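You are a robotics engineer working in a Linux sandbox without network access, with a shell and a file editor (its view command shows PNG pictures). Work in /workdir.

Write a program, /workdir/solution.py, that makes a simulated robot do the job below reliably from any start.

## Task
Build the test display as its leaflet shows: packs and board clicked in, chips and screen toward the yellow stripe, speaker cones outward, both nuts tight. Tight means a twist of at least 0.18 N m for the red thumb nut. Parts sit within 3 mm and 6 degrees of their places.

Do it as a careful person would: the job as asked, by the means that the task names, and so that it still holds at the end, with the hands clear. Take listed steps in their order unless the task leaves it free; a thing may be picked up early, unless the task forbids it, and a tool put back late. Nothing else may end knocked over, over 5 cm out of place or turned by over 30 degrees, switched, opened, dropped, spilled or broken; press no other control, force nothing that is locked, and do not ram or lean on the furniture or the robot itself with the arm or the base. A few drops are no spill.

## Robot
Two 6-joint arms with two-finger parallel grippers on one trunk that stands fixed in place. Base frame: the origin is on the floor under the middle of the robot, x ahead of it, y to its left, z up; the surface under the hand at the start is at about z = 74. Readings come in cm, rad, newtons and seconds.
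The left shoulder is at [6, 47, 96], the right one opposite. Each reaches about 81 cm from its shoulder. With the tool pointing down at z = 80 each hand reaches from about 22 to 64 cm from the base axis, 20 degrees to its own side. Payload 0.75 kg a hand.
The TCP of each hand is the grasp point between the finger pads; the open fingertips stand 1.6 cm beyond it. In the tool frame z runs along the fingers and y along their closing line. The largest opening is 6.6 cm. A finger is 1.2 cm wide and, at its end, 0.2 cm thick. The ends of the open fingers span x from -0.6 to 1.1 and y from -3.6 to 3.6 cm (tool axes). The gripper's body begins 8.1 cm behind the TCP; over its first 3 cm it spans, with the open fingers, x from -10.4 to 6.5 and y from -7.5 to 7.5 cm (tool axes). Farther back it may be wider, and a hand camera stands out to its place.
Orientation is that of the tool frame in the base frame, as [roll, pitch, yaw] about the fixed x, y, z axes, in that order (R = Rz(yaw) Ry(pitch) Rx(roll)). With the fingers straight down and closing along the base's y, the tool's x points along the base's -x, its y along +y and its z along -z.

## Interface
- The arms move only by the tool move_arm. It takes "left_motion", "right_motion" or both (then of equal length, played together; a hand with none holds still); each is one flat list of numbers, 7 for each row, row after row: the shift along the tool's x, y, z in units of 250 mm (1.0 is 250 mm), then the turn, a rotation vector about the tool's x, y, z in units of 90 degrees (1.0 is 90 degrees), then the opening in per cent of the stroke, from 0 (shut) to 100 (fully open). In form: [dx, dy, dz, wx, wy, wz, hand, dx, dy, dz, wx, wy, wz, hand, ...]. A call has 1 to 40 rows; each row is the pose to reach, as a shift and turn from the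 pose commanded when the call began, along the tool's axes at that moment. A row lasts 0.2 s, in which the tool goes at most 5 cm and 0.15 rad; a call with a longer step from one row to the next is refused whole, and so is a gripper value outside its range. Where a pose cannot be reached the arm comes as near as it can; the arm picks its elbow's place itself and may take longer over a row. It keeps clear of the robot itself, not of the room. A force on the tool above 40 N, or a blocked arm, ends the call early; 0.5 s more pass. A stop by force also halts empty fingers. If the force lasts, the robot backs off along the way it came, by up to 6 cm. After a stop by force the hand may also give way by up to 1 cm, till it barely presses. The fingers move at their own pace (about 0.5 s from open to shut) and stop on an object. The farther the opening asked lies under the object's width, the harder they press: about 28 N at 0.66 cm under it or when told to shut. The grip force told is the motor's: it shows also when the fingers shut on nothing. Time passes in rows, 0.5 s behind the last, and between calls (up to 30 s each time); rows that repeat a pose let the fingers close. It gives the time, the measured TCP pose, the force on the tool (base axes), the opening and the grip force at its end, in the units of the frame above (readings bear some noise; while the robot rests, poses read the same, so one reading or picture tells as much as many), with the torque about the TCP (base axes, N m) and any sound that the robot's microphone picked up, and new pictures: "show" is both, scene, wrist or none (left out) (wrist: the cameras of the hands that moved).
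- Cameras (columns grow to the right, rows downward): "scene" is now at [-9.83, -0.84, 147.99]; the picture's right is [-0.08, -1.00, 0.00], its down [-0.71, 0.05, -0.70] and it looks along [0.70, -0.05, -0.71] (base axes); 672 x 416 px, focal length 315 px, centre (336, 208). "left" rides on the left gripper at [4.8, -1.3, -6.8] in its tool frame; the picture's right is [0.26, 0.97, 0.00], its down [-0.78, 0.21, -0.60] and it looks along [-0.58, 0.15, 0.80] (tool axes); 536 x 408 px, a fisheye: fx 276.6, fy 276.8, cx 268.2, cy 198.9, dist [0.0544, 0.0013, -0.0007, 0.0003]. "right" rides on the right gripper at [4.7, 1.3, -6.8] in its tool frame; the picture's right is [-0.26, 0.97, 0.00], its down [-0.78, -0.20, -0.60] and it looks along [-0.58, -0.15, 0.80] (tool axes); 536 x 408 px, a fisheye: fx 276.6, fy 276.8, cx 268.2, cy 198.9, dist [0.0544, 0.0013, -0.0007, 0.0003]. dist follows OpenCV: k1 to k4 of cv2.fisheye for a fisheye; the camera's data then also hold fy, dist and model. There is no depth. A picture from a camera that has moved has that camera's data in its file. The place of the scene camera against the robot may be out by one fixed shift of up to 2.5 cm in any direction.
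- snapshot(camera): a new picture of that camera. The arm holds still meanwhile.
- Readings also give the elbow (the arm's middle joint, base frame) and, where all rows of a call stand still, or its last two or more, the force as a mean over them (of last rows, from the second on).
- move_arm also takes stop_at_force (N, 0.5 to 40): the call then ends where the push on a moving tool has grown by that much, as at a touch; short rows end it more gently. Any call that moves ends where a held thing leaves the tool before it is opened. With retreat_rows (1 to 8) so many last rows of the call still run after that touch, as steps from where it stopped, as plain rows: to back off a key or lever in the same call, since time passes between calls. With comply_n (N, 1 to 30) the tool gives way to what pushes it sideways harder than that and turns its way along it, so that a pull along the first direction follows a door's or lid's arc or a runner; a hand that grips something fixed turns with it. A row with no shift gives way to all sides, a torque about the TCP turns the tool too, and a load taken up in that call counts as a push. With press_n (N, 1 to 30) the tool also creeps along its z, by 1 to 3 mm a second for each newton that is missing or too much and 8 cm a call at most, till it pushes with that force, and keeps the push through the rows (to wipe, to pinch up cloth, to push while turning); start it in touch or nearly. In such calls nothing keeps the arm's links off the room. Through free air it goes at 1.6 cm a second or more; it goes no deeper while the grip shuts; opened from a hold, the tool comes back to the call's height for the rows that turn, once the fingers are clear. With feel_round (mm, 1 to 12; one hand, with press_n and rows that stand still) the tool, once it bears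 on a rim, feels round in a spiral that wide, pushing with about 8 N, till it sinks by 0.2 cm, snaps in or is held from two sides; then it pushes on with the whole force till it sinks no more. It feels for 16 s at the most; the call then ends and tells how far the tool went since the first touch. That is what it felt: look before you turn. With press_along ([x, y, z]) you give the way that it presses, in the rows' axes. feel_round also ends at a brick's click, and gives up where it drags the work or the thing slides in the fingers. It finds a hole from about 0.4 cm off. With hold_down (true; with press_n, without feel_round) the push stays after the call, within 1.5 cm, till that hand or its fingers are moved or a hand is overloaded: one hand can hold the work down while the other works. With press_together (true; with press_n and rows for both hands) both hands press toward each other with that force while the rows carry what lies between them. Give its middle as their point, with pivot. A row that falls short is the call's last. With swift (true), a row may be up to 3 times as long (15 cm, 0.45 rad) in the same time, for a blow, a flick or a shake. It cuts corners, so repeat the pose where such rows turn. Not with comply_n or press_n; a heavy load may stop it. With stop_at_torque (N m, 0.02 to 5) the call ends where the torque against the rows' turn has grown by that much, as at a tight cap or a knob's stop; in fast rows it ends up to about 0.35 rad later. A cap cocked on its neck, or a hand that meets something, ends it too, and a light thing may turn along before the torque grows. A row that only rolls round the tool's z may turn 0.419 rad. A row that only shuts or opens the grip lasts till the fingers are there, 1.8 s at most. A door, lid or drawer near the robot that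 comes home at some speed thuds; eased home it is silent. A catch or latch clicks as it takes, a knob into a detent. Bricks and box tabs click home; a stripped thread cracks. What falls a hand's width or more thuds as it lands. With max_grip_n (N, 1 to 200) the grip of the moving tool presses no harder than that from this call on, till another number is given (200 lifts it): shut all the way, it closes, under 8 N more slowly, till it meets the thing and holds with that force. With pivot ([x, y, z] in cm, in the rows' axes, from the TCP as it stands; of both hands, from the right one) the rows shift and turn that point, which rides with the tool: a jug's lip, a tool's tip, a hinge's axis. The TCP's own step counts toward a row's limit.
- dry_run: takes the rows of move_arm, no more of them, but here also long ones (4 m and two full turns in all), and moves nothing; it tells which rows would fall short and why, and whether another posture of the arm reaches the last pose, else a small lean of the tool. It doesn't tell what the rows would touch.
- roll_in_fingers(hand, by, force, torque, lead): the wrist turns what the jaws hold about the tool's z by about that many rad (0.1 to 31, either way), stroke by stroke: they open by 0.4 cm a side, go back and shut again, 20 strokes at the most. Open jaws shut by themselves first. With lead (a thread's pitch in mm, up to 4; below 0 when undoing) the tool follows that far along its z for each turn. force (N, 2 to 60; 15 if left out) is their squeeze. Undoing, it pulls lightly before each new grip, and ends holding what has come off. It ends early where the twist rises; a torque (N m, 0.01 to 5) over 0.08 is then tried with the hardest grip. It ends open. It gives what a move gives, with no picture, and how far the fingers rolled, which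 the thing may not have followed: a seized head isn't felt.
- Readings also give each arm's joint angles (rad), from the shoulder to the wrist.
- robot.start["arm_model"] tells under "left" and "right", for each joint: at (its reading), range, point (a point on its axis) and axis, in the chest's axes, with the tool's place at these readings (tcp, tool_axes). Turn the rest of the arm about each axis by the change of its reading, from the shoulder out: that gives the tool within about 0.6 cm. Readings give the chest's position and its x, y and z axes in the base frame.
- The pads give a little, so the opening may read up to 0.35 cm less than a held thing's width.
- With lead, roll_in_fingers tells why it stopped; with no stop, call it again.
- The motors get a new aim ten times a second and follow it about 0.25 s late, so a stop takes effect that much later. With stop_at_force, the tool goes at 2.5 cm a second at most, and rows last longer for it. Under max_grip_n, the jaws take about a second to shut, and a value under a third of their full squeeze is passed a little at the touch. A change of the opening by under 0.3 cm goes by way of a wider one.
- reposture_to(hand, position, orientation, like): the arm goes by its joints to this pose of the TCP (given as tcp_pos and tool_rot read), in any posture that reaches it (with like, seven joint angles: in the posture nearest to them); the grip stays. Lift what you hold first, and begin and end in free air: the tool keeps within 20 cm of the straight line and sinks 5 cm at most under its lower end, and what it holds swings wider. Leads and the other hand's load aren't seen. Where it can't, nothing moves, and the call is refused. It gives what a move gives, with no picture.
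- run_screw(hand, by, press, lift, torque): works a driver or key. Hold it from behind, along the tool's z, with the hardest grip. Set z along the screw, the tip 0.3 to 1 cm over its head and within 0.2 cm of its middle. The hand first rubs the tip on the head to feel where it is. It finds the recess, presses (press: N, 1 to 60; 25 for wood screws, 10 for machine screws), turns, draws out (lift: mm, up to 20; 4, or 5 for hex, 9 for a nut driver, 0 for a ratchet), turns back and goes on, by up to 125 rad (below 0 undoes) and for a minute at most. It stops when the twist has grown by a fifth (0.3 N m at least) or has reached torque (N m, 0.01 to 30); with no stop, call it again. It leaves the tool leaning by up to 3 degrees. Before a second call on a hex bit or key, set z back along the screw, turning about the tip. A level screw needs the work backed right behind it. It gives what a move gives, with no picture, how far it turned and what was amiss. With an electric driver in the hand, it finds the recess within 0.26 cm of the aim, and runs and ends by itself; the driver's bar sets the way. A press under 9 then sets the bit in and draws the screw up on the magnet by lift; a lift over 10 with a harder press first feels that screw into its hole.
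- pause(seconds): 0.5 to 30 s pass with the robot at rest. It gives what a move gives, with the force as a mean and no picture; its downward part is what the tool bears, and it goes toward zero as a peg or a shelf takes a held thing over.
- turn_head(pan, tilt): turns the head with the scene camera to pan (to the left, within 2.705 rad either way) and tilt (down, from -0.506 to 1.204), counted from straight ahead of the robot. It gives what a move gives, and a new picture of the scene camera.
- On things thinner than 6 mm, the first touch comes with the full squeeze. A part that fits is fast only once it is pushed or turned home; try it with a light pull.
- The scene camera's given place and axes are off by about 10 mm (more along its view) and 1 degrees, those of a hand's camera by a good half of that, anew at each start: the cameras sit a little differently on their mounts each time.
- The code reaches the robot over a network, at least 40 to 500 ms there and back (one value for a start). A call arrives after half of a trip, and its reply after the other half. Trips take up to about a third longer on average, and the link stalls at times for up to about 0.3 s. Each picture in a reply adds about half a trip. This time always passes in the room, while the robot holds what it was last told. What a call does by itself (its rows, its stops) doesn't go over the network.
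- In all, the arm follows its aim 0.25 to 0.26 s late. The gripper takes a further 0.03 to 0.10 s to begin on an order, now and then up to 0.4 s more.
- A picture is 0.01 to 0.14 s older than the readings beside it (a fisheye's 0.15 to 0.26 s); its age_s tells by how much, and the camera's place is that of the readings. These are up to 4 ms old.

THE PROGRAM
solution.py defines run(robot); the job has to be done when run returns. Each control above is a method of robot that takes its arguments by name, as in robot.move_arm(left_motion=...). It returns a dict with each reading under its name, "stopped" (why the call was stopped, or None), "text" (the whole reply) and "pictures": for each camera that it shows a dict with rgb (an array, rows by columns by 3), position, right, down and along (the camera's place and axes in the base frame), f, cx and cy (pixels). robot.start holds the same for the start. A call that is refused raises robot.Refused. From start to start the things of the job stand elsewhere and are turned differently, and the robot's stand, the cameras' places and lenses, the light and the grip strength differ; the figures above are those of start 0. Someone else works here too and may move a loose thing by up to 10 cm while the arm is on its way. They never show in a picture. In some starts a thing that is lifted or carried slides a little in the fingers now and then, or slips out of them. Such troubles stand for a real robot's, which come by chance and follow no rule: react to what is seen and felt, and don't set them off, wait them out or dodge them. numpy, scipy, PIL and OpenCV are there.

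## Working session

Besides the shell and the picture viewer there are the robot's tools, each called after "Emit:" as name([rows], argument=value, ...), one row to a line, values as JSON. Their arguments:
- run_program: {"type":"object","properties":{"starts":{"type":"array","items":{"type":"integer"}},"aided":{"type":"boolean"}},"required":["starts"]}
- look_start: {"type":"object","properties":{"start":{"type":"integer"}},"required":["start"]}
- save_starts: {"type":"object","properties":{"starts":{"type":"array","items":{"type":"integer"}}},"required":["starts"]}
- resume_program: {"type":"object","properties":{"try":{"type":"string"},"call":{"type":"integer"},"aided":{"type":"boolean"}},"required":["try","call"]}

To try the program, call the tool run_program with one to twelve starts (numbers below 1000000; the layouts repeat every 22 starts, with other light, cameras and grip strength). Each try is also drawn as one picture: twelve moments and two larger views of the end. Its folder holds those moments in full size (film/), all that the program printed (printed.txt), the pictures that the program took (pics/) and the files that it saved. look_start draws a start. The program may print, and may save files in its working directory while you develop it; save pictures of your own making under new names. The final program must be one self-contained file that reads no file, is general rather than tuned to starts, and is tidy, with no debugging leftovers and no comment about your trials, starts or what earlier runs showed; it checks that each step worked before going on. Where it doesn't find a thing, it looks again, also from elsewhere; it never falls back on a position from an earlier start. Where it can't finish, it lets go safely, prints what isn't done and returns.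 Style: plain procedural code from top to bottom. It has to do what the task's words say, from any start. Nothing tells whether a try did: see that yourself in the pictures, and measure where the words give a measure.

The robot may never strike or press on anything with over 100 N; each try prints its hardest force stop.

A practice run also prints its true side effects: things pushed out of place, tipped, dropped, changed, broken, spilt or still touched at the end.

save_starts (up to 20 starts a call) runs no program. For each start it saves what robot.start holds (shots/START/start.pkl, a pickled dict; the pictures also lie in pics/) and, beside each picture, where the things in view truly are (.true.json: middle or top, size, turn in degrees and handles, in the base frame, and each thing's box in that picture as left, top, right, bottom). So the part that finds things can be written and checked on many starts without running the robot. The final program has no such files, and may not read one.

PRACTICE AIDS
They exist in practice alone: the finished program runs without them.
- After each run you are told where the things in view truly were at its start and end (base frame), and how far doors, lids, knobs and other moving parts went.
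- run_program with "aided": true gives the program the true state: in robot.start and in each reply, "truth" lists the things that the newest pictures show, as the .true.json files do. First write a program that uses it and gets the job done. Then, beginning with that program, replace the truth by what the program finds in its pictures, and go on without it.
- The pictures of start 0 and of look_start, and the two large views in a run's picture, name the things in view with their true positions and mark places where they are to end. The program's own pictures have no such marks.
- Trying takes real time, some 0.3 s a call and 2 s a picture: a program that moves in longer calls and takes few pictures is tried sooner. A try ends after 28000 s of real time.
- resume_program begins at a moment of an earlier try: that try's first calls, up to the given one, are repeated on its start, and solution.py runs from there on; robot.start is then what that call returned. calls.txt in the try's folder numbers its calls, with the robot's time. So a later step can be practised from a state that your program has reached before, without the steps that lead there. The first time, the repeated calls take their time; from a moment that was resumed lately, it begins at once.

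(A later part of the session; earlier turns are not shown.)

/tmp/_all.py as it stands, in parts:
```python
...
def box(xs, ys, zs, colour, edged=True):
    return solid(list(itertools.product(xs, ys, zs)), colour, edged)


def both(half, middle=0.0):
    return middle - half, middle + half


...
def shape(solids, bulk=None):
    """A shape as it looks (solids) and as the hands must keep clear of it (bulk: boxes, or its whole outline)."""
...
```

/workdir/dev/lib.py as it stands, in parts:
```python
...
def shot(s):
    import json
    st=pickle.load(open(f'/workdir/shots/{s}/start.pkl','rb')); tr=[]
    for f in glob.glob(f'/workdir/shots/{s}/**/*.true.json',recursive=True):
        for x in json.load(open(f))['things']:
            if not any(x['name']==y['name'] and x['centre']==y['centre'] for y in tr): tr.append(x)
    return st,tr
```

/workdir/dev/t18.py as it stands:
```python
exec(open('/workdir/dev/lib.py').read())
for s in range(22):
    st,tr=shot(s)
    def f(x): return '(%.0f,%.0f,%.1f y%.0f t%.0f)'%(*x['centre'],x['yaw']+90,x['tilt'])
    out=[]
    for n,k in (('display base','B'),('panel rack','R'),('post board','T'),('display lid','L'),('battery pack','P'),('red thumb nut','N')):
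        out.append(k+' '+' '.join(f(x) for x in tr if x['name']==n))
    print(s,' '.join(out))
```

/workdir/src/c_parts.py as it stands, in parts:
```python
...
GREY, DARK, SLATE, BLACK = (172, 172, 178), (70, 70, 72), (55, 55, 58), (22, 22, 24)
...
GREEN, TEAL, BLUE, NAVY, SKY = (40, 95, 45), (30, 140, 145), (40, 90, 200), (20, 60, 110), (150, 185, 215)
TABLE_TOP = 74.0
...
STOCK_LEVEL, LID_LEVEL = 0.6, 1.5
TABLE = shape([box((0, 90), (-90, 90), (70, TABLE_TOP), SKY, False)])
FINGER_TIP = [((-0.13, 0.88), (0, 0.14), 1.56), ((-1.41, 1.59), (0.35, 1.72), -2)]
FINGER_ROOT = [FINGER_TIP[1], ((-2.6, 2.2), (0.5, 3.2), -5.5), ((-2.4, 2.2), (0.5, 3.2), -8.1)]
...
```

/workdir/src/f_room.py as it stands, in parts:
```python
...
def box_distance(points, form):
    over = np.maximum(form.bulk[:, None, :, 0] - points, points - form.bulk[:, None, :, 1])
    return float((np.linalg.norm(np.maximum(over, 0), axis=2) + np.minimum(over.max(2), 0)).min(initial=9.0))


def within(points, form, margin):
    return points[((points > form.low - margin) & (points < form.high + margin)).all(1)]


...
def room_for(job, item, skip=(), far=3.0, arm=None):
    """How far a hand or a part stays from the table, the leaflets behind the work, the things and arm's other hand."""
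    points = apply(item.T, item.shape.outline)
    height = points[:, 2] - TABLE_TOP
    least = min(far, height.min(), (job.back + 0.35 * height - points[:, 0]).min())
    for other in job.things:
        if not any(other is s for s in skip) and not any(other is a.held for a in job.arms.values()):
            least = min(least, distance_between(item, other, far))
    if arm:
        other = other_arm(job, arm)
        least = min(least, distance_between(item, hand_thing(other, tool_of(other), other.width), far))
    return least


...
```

```bash
cd /workdir; cat > dev/t25.py <<'E'
exec(open('/workdir/dev/lib.py').read())
for s in range(22):
    st,tr=shot(s); print(s,[(x['name'][:4],round(x['yaw']+90)) for x in tr if x['name'] in('screen panel','driver board','speaker plate','back wall','panel rack')])
E
python3 dev/t25.py; cat dev/t21.py dev/fake.py; cat src/b_solid.py | head -125
```

```text
0 [('scre', 0), ('back', 0), ('spea', 0), ('spea', 0), ('driv', 0), ('pane', 0)]
1 [('scre', -3), ('back', -3), ('spea', -3), ('spea', -3), ('driv', -3)]
2 [('scre', -2), ('back', -2), ('spea', -2), ('spea', -2), ('driv', -2), ('pane', -2)]
3 [('scre', 1), ('back', 1), ('spea', 1), ('spea', 1), ('driv', 1)]
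4 [('scre', 8), ('back', 8), ('spea', 8), ('spea', 8), ('driv', 8), ('pane', 8)]
5 [('scre', -3), ('back', -3), ('spea', -3), ('spea', -3), ('driv', -3)]
6 [('scre', -1), ('back', -1), ('spea', -1), ('spea', -1), ('driv', -1), ('pane', -1)]
7 [('scre', 5), ('back', 5), ('spea', 5), ('spea', 5), ('driv', 5)]
8 [('scre', 0), ('back', 0), ('spea', 0), ('spea', 0), ('driv', 0), ('pane', 0)]
9 [('scre', 1), ('back', 1), ('spea', 1), ('spea', 1), ('driv', 1)]
10 [('scre', 4), ('back', 4), ('spea', 4), ('spea', 4), ('driv', 4)]
11 [('scre', -5), ('back', -5), ('spea', -5), ('spea', -5), ('driv', -5), ('pane', -5)]
12 [('scre', 0), ('back', 0), ('spea', 0), ('spea', 0), ('driv', 0), ('pane', 0)]
13 [('scre', 0), ('back', 0), ('spea', 0), ('spea', 0), ('driv', 0)]
14 [('scre', -3), ('back', -3), ('spea', -3), ('spea', -3), ('driv', -3), ('pane', -3)]
15 [('scre', -3), ('back', -3), ('spea', -3), ('spea', -3), ('driv', -3), ('pane', -3)]
16 [('scre', 4), ('back', 4), ('spea', 4), ('spea', 4), ('driv', 4)]
17 [('scre', -3), ('back', -3), ('spea', -3), ('spea', -3), ('driv', -3)]
18 [('scre', 1), ('back', 1), ('spea', 1), ('spea', 1), ('driv', 1), ('pane', 1)]
19 [('scre', -1), ('back', -1), ('spea', -1), ('spea', -1), ('driv', -1), ('pane', -1)]
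20 [('scre', 6), ('back', 6), ('spea', 6), ('spea', 6), ('driv', 6), ('pane', 6)]
21 [('scre', -9), ('back', -9), ('spea', -9), ('spea', -9), ('driv', -9), ('pane', -9)]
exec(open('/workdir/dev/lib.py').read())
sh=open('/workdir/dev/shim.py').read(); exec(sh[sh.index('NAMES ='):].replace('def seed','import json\ndef seed'))
LOG=[]
def trace(*a): LOG.append(a)
def fake_job(s,sign=1):
    st,tr=shot(s); job=make_job(Record(start=st)); job.things=seed(s); get=lambda n:[t for t in job.things if t.name==n]
    job.base=get('base')[0]; job.back=job.base.T[0,3]+22
    for t in job.things:
        if t.tilt>10:
            m=middle(t); t.T=pose(m,t.T[:3,:3]@rot(EY*t.tilt*DEG*sign))@pose(-t.shape.middle)
            alt=thing(t.name,t.shape,pose(m,rot(EZ*heading(t.T))@rot(-EY*t.tilt*DEG*sign))@pose(-t.shape.middle))
            if t.name=='pack' and t.tilt<60 and alt.T[0,2]>t.T[0,2]: t.T=alt.T
    b=job.base.T[:3,3]; job.spots=[np.array([b[0]-10.6,b[1]+y,74]) for y in(-12,-8,-4,0,4,8,12)]
    return job
if __name__=='__main__':
  for a in sys.argv[1:]:
    s=abs(int(a)); job=fake_job(s,-1 if a[0]=='-' else 1); t0=time.time(); out=[]
    for label,name,point,yaw in SEATS:
        o=name[:4]+' '
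        for k in range(6):
            m=next_move(job,label,name,point,yaw)
            if not m: o+='NONE!!'; t=[t for t in job.things if t.name==name and not among(t,job.seated.values())][0]; t.T=job.base.T@pose(point,rot(EZ*yaw*DEG)); break
            t=m.part; g=m.grip; t.T=job.base.T@m.goal.place; t.home=job.base if m.goal.seat else None
            o+='%s%s%d%s%s%s%s'%('' if t.name==name else '['+t.name+']',m.arm.name[0].upper(),g.tilt,'w' if g.width>3 else '','+%.1f'%g.cost if g.cost>.3 else '','s%.1f'%m.goal.short if m.goal.short else '','g' if m.goal.guide else '')
            if m.last: o+='(%.0f)'%(m.cost-4); break
            o+='>'
        out.append(o); job.seated[label]=t
    print(a,'|'.join(out),'%.0fs'%(time.time()-t0),flush=True)
"""kinematic dry run: fake.py layouts..."""
__name__='x'; exec(open('/workdir/dev/t21.py').read())
def show(*a): pass
def checkpoint(*a): pass
def Corner(*a): pass
def trailing(q,play): return np.zeros(6)
STIFFNESS=STIFFNESS*1e4
G=Record(job=None,move=None,rows=0,calls=0,pics=0,worst={})
def measure(job,view,item,least=0): return True
def take_view(job,arm):
    G.pics+=1; view=Record(**vars(arm.lens),arm=arm); place_view(job,view)
    return view
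_take=take
def take(job,move): G.move=move; return _take(job,move)
def fake_robot(job):
    T={h:forward(h,a.q)[0] for h,a in job.arms.items()}; W={h:6.59 for h in HANDS}
    def reply():
        r=dict(stopped=None,text='heard: snap')
        for h in HANDS:
            r[h+'_tcp_pos']=T[h][:3,3]; r[h+'_tool_rot']=Rotation.from_matrix(T[h][:3,:3]).as_euler('xyz'); r[h+'_gripper_width']=W[h]; r[h+'_ft_force']=np.zeros(3); r[h+'_torque']=np.zeros(3)
        return r
    def move_arm(**kw):
        G.calls+=1
        for h in HANDS:
            if h+'_motion' in kw:
                rows=np.reshape(kw[h+'_motion'],(-1,7)); assert len(rows)<=40; T0=T[h]; arm=job.arms[h]; G.rows+=len(rows)
                for k,r in enumerate(rows):
                    N=T0@pose(r[:3]*25,rot(r[3:6]*np.pi/2)); g=gap(T[h],N); assert norm(g[:3])<=5 and norm(g[3:])<=.15,g; assert 0<=r[6]<=100
                    T[h]=forward(h,inverse(h,N))[0]; W[h]=r[6]*.066 if r[6] else G.move.grip.width-.08
                    if norm(gap(T[h],N)[:3])>.05: note('reach',-norm(gap(T[h],N)[:3]))
                    if k%2==0 and norm(g[:3])>.75:
                        H=hand_thing(arm,T[h],W[h]); v=room_for(job,H,[G.move.part] if G.move else [],arm=arm); note('hand',v,job,H,arm,k,len(rows))
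                        if arm.held and norm(g[:2])>.7: note('part',room_for(job,thing('part',arm.held.shape,T[h]@arm.grip),arm=arm))
        return reply()
    return Record(move_arm=move_arm,roll_in_fingers=lambda **k:reply(),pause=lambda **k:reply())
def note(k,v,job=None,H=None,arm=None,*more):
    import inspect as I
    if v<G.worst.get(k,(9,))[0]: G.worst[k]=(round(float(v),2),G.move and G.move.part.name,[f.function for f in I.stack()[4:7]],job and (min((round(distance_between(H,t),2),t.name) for t in job.things+[hand_thing(other_arm(job,arm),tool_of(other_arm(job,arm)),6.6)]),arm.name,H.T[:3,3],more))
for a in sys.argv[1:]:
    job=fake_job(abs(int(a)),-1 if a[0]=='-' else 1); job.robot=fake_robot(job); G.rows=G.calls=G.pics=0; G.worst={}; G.move=None; t0=time.time(); LOG.clear()
    for arm in job.arms.values(): park(job,arm)
    G.worst={}
    build(job)
    print(a,len(job.seated),'calls',G.calls,'pics',G.pics,'sim %.0f'%(G.rows*.2+G.calls*.8+G.pics*.5),'cpu %.0f'%(time.time()-t0),G.worst,[l for l in LOG if l[0]=='TROUBLE'],flush=True)

# ----------------------------------------------------------------------------------------------
# Shapes made of convex solids
# ----------------------------------------------------------------------------------------------
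def solid(points, colour, edged=True):
    """The convex hull of the points, with its faces and edges."""
    points = np.asarray(points, float)
    hull = ConvexHull(points)
    planes, face = np.unique(np.round(hull.equations, 5) + 0.0, axis=0, return_inverse=True)
    face, edges = face.ravel(), []
    for i, corners in enumerate(hull.simplices):
        for k, j in enumerate(hull.neighbors[i]):
            if edged and j > i and face[i] != face[j]:
                a, b = np.delete(corners, k)
                edges.append(np.r_[points[a], points[b], planes[face[i], :3], planes[face[j], :3]])
    return Record(points=points, planes=planes, edges=np.array(edges).reshape(-1, 12), colour=np.array(colour, float))


def box(xs, ys, zs, colour, edged=True):
    return solid(list(itertools.product(xs, ys, zs)), colour, edged)


def both(half, middle=0.0):
    return middle - half, middle + half


def disc(x, y, rings, colour, sides=12, edged=True):
    """A body of revolution about a vertical axis, from (radius, height) pairs."""
    turns = np.arange(sides) * 2 * np.pi / sides
    return solid([(x + r * np.cos(a), y + r * np.sin(a), z) for r, z in rings for a in turns], colour, edged)


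def face_disc(y, z, radius, xs, colour, sides=24):
    turns = np.arange(sides) * 2 * np.pi / sides
    return solid([(x, y + radius * np.cos(a), z + radius * np.sin(a)) for x in xs for a in turns], colour)


def frame(xs, ys, inner_xs, inner_ys, zs, colour):
    return [box((xs[0], inner_xs[0]), ys, zs, colour), box((inner_xs[1], xs[1]), ys, zs, colour),
            box(inner_xs, (ys[0], inner_ys[0]), zs, colour), box(inner_xs, (inner_ys[1], ys[1]), zs, colour)]


def pocketed(xs, ys, zs, pockets, colour):
    """A plate with rectangular pockets (xs, ys) right through it, cut into strips."""
    cuts, solids = sorted({*ys, *(y for _, pys in pockets for y in pys)}), []
    for y0, y1 in zip(cuts, cuts[1:]):
        inside = sorted(pxs for pxs, pys in pockets if pys[0] <= y0 and y1 <= pys[1])
        stops = [xs[0], *(x for pxs in inside for x in pxs), xs[1]]
        solids += [box(stops[i:i + 2], (y0, y1), zs, colour) for i in range(0, len(stops), 2)]
    return solids


def rounded(xs, ys, radius, zs, colour):
    cuts = ((0, radius), (0.3 * radius, 0.3 * radius), (radius, 0))
    return solid([(x + sx * a, y + sy * b, z) for x, sx in zip(xs, (1, -1)) for y, sy in zip(ys, (1, -1))
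                  for a, b in cuts for z in zs], colour)


def edge_points(solids, spacing):
    edges = np.vstack([s.edges for s in solids])
    return np.vstack([np.linspace(e[:3], e[3:6], int(norm(e[3:6] - e[:3]) / spacing) + 2) for e in edges])


def shape(solids, bulk=None):
    """A shape as it looks (solids) and as the hands must keep clear of it (bulk: boxes, or its whole outline)."""
    points = np.vstack([s.points for s in solids])
    low, high = points.min(0), points.max(0)
    bulk = np.array([np.c_[low, high]] if bulk is None else bulk, float)
    return Record(solids=solids, low=low, high=high, middle=(low + high) / 2, radius=norm(high - low) / 2,
                  edges=np.vstack([s.edges for s in solids]), bulk=bulk,
                  outline=edge_points([box(*b, (0, 0, 0)) for b in bulk], 0.4))


def thing(name, form, T, home=None):
    """home: the rack, tray or base that the thing stands in."""
    return Record(name=name, shape=form, T=T, home=home)


def among(item, things):
    return any(item is other for other in things)


def middle(item):
    return apply(item.T, item.shape.middle)


def carry_along(group, T):
    """Puts the group's first thing at T; the others keep their places on it."""
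    move = T @ inv(group[0].T)
    for item in group:
        item.T = move @ item.T


def cast(origin, rays, things):
    """What the rays meet first: distance, index of the thing, colour and normal of the face."""
    nearness, owner = np.zeros(len(rays)), np.full(len(rays), -1)
    colour, normal = np.zeros((len(rays), 3)), np.zeros((len(rays), 3))
    for index, item in enumerate(things):
        R, form = item.T[:3, :3], item.shape
        eye, local = (origin - item.T[:3, 3]) @ R, rays @ R
        local[np.abs(local) < 1e-9] = 1e-9
        low, high = (form.low - 1e-3 - eye) / local, (form.high + 1e-3 - eye) / local
        far = np.maximum(low, high).min(1)
        chosen = np.flatnonzero((np.minimum(low, high).max(1) < far) & (far > 0))
        if not len(chosen):
            continue
        local = local[chosen].T
        for s in form.solids:
            height = s.planes[:, :3] @ eye + s.planes[:, 3]
            front = height > 0
            if not front.any():
                continue
            closeness = (s.planes[:, :3] / -np.where(np.abs(height) < 1e-9, -1e-9, height)[:, None]) @ local
            entry = closeness[front].min(0)
            hit = np.flatnonzero(entry > np.maximum(closeness[~front].max(0, initial=0), nearness[chosen]))
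            if len(hit):
                at = chosen[hit]
                nearness[at], owner[at], colour[at] = entry[hit], index, s.colour
                normal[at] = s.planes[front, :3][closeness[front][:, hit].argmin(0)] @ R.T
    return 1 / np.maximum(nearness, 1e-4), owner, colour, normal
```

```bash
cd /workdir; python3 - <<'E'
import re
def sub(f,a,b):
    s=open(f).read(); assert a in s,(f,a); open(f,'w').write(s.replace(a,b))
sub('src/c_parts.py','''TABLE = shape([box((0, 90), (-90, 90), (70, TABLE_TOP), SKY, False)])
''','''DECK = ((-20, 18), both(70), (70, 83.3))  # the robot's own, on which the arms stand
TABLE = shape([box((0, 90), both(90), (70, TABLE_TOP), SKY, False), box(*DECK, DARK, False)])
ROBOT = shape([box(*DECK, DARK)], [DECK] + [(both(9, 6), both(9, y), (83, 100)) for y in both(47)])
''')
sub('src/f_room.py','''    """How far a hand or a part stays from the table, the leaflets behind the work, the things and arm's other hand."""''',
'''    """How far a hand or a part stays from the table, the robot, the leaflets behind the work, the things and arm's other hand."""''')
sub('src/f_room.py','''    least = min(far, height.min(), (job.back + 0.35 * height - points[:, 0]).min())
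''','''    least = min(far, height.min(), (job.back + 0.35 * height - points[:, 0]).min())
    offset = sum(a.errors[6:9] for a in job.arms.values()) / 2
    least = min(least, box_distance(within(points - offset, ROBOT, far + 1.4), ROBOT) - 1.4)
''')
E
(python3 dev/t21.py 0 3 -3 7 -7 12 -12 13 -13 15 -15 > /tmp/a.txt &  python3 dev/t21.py 1 4 6 9 11 14 17 18 16 8 10 > /tmp/b.txt; wait); cat /tmp/a.txt /tmp/b.txt
```

```text
0 pack L-21(1)|pack R0>L0(0)|boar L0(0)|post R0>L0(0)|post R28(3)|post R7>L0(0)|post R21(2)|spea L7(0)|spea L0(0)|wall L-14(2)|scre L0(0)|lid L-14(1)|nut L0(1)|nut R0>L0(2) 4s
3 pack R0(0)|pack [nut]R0>R90w+1.0>R50w>R0(0)|boar L-28(6)|post R14(1)|post R0(0)|post R7(0)|post R0(0)|spea L21>R14(1)|spea L21(4)|wall L-42(6)|scre L28(5)|lid R14(1)|nut R0(0)|nut R0(1) 7s
-3 pack R0(0)|pack [nut]R7>R-90w+2.4>R-58w>R0(0)|boar L-28(6)|post R14(1)|post R0(0)|post R7(0)|post R0(0)|spea L21>R14(1)|spea L21(4)|wall L-42(6)|scre L28(5)|lid R14(1)|nut R0(0)|nut R0(1) 7s
7 pack R0w>L0(0)|pack R-90w>R58w>R0(1)|boar L7(1)|post R0>L7(0)|post R7(0)|post R28(2)|post R0(0)|spea L35+0.6(8)|spea L0(0)|wall L-21(2)|scre L7(1)|lid R-28(3)|nut R-7>L0(1)|nut R0(2) 13s
-7 pack R0w>L0(0)|pack R90w>R58w>R0(1)|boar L7(1)|post R0>L7(0)|post R7(0)|post R28(2)|post R0(0)|spea L35+0.6(8)|spea L0(0)|wall L-21(2)|scre L7(1)|lid R-28(3)|nut R-7>L0(1)|nut R0(2) 14s
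1 pack R21(1)|pack R0(1)|boar L7(1)|post R0>L7(0)|post R7(0)|post R28(2)|post R0(0)|spea L35+0.6(8)|spea L0(0)|wall L-21(2)|scre L7(1)|lid R35(3)|nut R7>L0(2)|nut R0(0) 5s
4 pack R7w>L0(0)|pack R14w>L14(1)|boar L0(1)|post R0>L7(0)|post R28(3)|post R14>L0(0)|post R21(1)|spea L28+0.6(5)|spea L0(0)|wall L-21(2)|scre L7(1)|lid L-42+4.2(9)|nut R7>L0(1)|nut R-14(34) 5s
6 pack R28(3)|pack R7w>L7(0)|boar L0(0)|post R7>L0(0)|post R21(1)|post R35(5)|post R14(1)|spea L14(2)|spea L0(0)|wall L-14(2)|scre L0(0)|lid L21(2)|nut R0>L0(0)|nut R7(9) 4s
9 pack R0(0)|pack R0w>R0(0)|boar L7(1)|post R21(1)|post R0(0)|post R7(0)|post R0(0)|spea L0>R14(1)|spea L0(0)|wall L-21(3)|scre L14(2)|lid R21+0.6(2)|nut R0(1)|nut R0(1) 3s
11 pack R0(0)|pack R0(0)|boar L7(1)|post R21(1)|post R0(0)|post R14(0)|post R0(0)|spea L0>R14(1)|spea L0(0)|wall L-21(3)|scre L14(2)|lid R21(2)|nut R0(1)|nut R0(0) 2s
14 pack R21(1)|pack R21w>L0(0)|boar L0(0)|post R0>L0(0)|post R14(0)|post R35(3)|post R0(0)|spea L14(1)|spea L0(0)|wall L-14(2)|scre L0(0)|lid L21(2)|nut R-7>L0(0)|nut R0(1) 10s
17 pack R21w>R0(0)|pack R58w>R0(0)|boar R-21(5)|post R14(1)|post R0(0)|post R7(0)|post R14(1)|spea R-28+0.6(5)|spea L21(4)|wall L-42(6)|scre R21(2)|lid R14(1)|nut R0(0)|nut R0(0) 4s
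18 pack R0(0)|pack R58w+1.2>R-7(0)|boar R14(2)|post R0(0)|post R0(0)|post R0(0)|post R0(0)|spea R14(2)|spea R35s0.6(8)|wall L-42(6)|scre R7(1)|lid R0(0)|nut R0(1)|nut R0(1) 5s
16 pack R7(0)|pack R0(6)|boar L-35(11)|post R28(2)|post R0(0)|post R14(1)|post R0(0)|spea L35+0.6>R14(2)|spea L-28+0.6g>R14(3)|wall L-42+1.3s0.6(10)|scre R28+1.3(5)|lid R28(3)|nut R0(2)|nut R0(0) 3s
8 pack R-14(1)|pack R0w>R0(1)|boar L7(1)|post R0>L7(0)|post R7(0)|post R28(2)|post R7(0)|spea L35+0.6(8)|spea L0(0)|wall L-21(2)|scre L7(1)|lid L21+2.2(4)|nut R0>L0(1)|nut R-14>R0(0) 6s
10 pack R-14(1)|pack R0(1)|boar L-21(4)|post R35(4)|post R14(1)|post R28(2)|post R7(0)|spea L14>R35+0.6(8)|spea L14(2)|wall L-42(6)|scre L28(4)|lid R-42+4.2(9)|nut R7>L0(4)|nut R0(1) 4sTraceback (most recent call last):
  File "/workdir/dev/t21.py", line 22, in <module>
    if not m: o+='NONE!!'; t=[t for t in job.things if t.name==name and not among(t,job.seated.values())][0]; t.T=job.base.T@pose(point,rot(EZ*yaw*DEG)); break
                             ~~~~~~~~~~~~~~~~~~~~~~~~~~~~~~~~~~~~~~~~~~~~~~~~~~~~~~~~~~~~~~~~~~~~~~~~~~~~^^^
IndexError: list index out of range
```

```bash
cd /workdir; sed -i "s/if not m: o+='NONE!!'; t=\[t for t in job.things if t.name==name and not among(t,job.seated.values())\]\[0\];/if not m: o+='NONE!!'; t=([t for t in job.things if t.name==name and not among(t,job.seated.values())]+[thing(name,SHAPES[name],np.eye(4))])[0];/" dev/t21.py
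(python3 dev/t21.py 12 -12 13 -13 > /tmp/a.txt &  python3 dev/t21.py 15 -15 5 -5 > /tmp/b.txt; wait); cat /tmp/a.txt /tmp/b.txt; python3 dev/t18.py | cut -c1-250 | head -30
```

```text
12 pack R7(0)|pack [nut]R-42>[nut]R-14>[nut]R-14>[nut]R-14>[nut]R-14>[nut]R-14>|boar L0(0)|post R28(2)|post R0(0)|post R21(1)|post R0(0)|spea L21(5)|spea L0(0)|wall L-14(2)|scre L0(0)|lid L21(1)|nut R0>L0(4)|nut NONE!! 187s
-12 pack R7(0)|pack R-58w+1.0>R-7(0)|boar L0(0)|post R28(2)|post R0(0)|post R21(1)|post R0(0)|spea L21(5)|spea L0(0)|wall L-14(2)|scre L0(0)|lid L21(1)|nut R0>L0(4)|nut R0(4) 24s
13 pack R0(0)|pack R-58w+1.0>R0(0)|boar L7(1)|post R21(1)|post R0(0)|post R7(0)|post R0(0)|spea L0>R14(1)|spea L0(0)|wall L-21(3)|scre L14(1)|lid R21(1)|nut R0(1)|nut R0(0) 5s
-13 pack R0(0)|pack NONE!!|boar L7(1)|post R21(1)|post R0(0)|post R7(0)|post R0(0)|spea L0>R14(1)|spea L0(0)|wall L-21(3)|scre L14(1)|lid R21(1)|nut R0(1)|nut R0(0) 34s
15 pack R-14(1)|pack [post]R14>R-50w+1.2>R0(1)|boar L7(1)|post L7(0)|post R7(0)|post R28(2)|post R0(0)|spea L35+0.6(8)|spea L0(0)|wall L-21(2)|scre L7(1)|lid L35+1.6(5)|nut R-7>L0(1)|nut R0(1) 7s
-15 pack R-14(1)|pack [post]R0>R90w+1.4>R-50w>L14(1)|boar L7(1)|post L21(2)|post R7(0)|post R28(2)|post R0(0)|spea L35+0.6(8)|spea L0(0)|wall L-21(2)|scre L7(1)|lid L35+1.6(5)|nut R-7>L0(1)|nut R0(1) 13s
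5 pack R-14(1)|pack R0w>R0(1)|boar L7(1)|post R0>L7(0)|post R7(0)|post R28(2)|post R0(0)|spea L35+0.6(8)|spea L0(0)|wall L-21(2)|scre L7(1)|lid L35+1.4(5)|nut R0>L0(1)|nut R0(6) 6s
-5 pack R-14(1)|pack R0w>R0(1)|boar L7(1)|post R0>L7(0)|post R7(0)|post R28(2)|post R0(0)|spea L35+0.6(8)|spea L0(0)|wall L-21(2)|scre L7(1)|lid L35+1.4(5)|nut R0>L0(1)|nut R0(6) 8s
0 B (40,10,79.8 y0 t0) R (40,29,74.8 y0 t0) T  L (53,10,76.7 y-4 t0) P (40,-5,77.9 y-6 t0) (39,-12,77.9 y-6 t0) N (31,-6,75.3 y-75 t0) (32,-14,75.3 y-67 t0)
1 B (40,0,79.8 y0 t0) R  T (47,-20,75.2 y2 t0) L (56,-2,76.7 y-23 t0) P (44,-17,77.9 y2 t0) (45,-24,77.9 y2 t0) N (38,-19,75.3 y77 t0) (39,-26,75.3 y-49 t0)
2 B (40,0,79.8 y0 t0) R (41,19,74.8 y-2 t0) T  L (56,0,76.7 y12 t0) P (46,-16,77.9 y5 t0) (46,-23,77.9 y5 t0) N (39,-15,75.3 y192 t0) (39,-24,75.3 y185 t0)
3 B (40,-10,79.8 y0 t0) R  T (46,-29,75.2 y1 t0) L (53,-10,76.7 y-6 t0) P (36,-23,75.6 y186 t90) (43,-33,77.9 y1 t0) N (36,-26,75.3 y181 t0) (36,-33,75.3 y181 t0)
4 B (46,6,79.8 y0 t0) R (50,26,74.8 y8 t0) T  L (60,6,76.7 y-3 t0) P (43,-10,77.9 y7 t0) (47,-12,77.9 y197 t0) N (36,-11,75.3 y187 t0) (35,-17,75.3 y-34 t0)
5 B (40,0,79.8 y0 t0) R  T (44,-19,75.2 y7 t0) L (56,1,76.7 y8 t0) P (41,-16,77.9 y7 t0) (46,-23,77.9 y194 t0) N (34,-16,75.3 y187 t0) (42,-24,75.7 y-62 t47)
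6 B (40,6,79.8 y0 t0) R (40,28,74.8 y-1 t0) T  L (54,5,76.7 y20 t0) P (51,-14,77.9 y-11 t0) (47,-18,77.9 y1 t0) N (40,-11,75.3 y181 t0) (42,-17,75.3 y-77 t0)
7 B (40,0,79.8 y0 t0) R  T (40,-20,75.2 y4 t0) L (54,-2,76.7 y-11 t0) P (40,-22,77.9 y3 t0) (32,-25,75.6 y218 t90) N (29,-20,75.3 y97 t0) (34,-16,75.4 y251 t3)
8 B  R (41,19,74.8 y0 t0) T (48,-18,75.2 y-1 t0) L (53,0,76.7 y13 t0) P (49,-14,77.9 y159 t0) (42,-16,77.9 y1 t0) N (47,-19,75.6 y30 t29) (38,-22,75.3 y179 t0)
9 B (36,-4,79.8 y0 t0) R  T (39,-24,75.2 y-5 t0) L (51,-4,76.7 y12 t0) P (39,-19,77.9 y162 t0) (32,-17,77.9 y256 t0) N (29,-22,75.3 y192 t0) (29,-26,75.3 y175 t0)
10 B (46,-4,79.8 y0 t0) R  T (51,-23,75.2 y-5 t0) L (59,-5,76.7 y5 t0) P (40,-28,77.9 y227 t0) (48,-27,77.9 y-5 t0) N (44,-19,75.3 y247 t0) (52,-25,75.3 y85 t0)
11 B (36,-4,79.8 y0 t0) R (41,17,74.8 y-5 t0) T  L (52,-6,76.7 y8 t0) P (42,-20,77.9 y1 t0) (42,-28,77.9 y1 t0) N (33,-22,75.3 y75 t0) (38,-29,75.3 y199 t0)
12 B (36,0,79.8 y0 t0) R (40,24,74.8 y0 t0) T  L (51,5,76.7 y-1 t0) P (39,-16,77.9 y-5 t0) (32,-19,75.6 y182 t90) N (32,-15,75.3 y175 t0) (29,-26,75.1 y140 t49)
13 B (36,-4,79.8 y0 t0) R  T (39,-23,75.2 y-4 t0) L (49,-4,76.7 y3 t0) P (36,-19,77.9 y-4 t0) (30,-24,75.6 y-33 t90) N (30,-19,75.3 y176 t0) (39,-28,75.3 y35 t0)
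14 B (36,6,79.8 y0 t0) R (42,25,74.8 y-3 t0) T  L (51,3,76.7 y-5 t0) P (40,-12,77.9 y-2 t0) (44,-18,77.7 y169 t42) N (33,-14,75.3 y193 t0) (33,-18,75.3 y178 t0)
15 B (40,0,79.8 y0 t0) R (40,22,74.8 y-3 t0) T  L (54,-0,76.7 y5 t0) P (43,-20,75.6 y126 t90) (38,-24,77.9 y1 t0) N (31,-17,75.3 y181 t0) (31,-24,75.3 y181 t0)
16 B (46,-10,79.8 y0 t0) R  T (45,-30,75.2 y-4 t0) L (59,-9,76.7 y-15 t0) P (41,-27,78.5 y236 t0) (45,-33,77.9 y175 t0) N (36,-27,75.3 y-69 t0) (39,-33,75.3 y-48 t0)
17 B (40,-10,79.8 y0 t0) R  T (49,-28,75.2 y-4 t0) L (52,-9,76.7 y-4 t0) P (51,-26,77.8 y14 t37) (50,-34,77.5 y180 t48) N (40,-24,75.3 y176 t0) (40,-29,75.3 y-83 t0)
18 B (36,-14,79.8 y0 t0) R (40,6,74.8 y1 t0) T  L (47,-15,76.7 y-3 t0) P (30,-33,76.4 y44 t75) (32,-37,77.9 y-9 t0) N (28,-29,75.3 y175 t0) (27,-36,75.4 y175 t3)
19 B (40,0,79.8 y0 t0) R (42,19,74.8 y-1 t0) T  L (53,0,76.7 y10 t0) P (45,-15,77.9 y-7 t0) (48,-13,77.9 y173 t0) N (41,-15,75.3 y268 t0) (39,-20,75.3 y146 t0)
20 B (40,-4,79.8 y0 t0) R (39,15,74.8 y6 t0) T  L (54,-6,76.7 y0 t0) P (30,-28,77.9 y204 t0) (37,-28,77.9 y5 t0) N (33,-22,75.3 y83 t0) (40,-26,75.3 y183 t0)
21 B  R (45,32,74.8 y-9 t0) T (40,-8,75.2 y5 t0) L (53,12,76.7 y-1 t0) P (40,-4,77.9 y3 t0) (38,-12,77.9 y5 t0) N (31,-6,75.3 y15 t0) (31,-12,75.3 y185 t0)
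```

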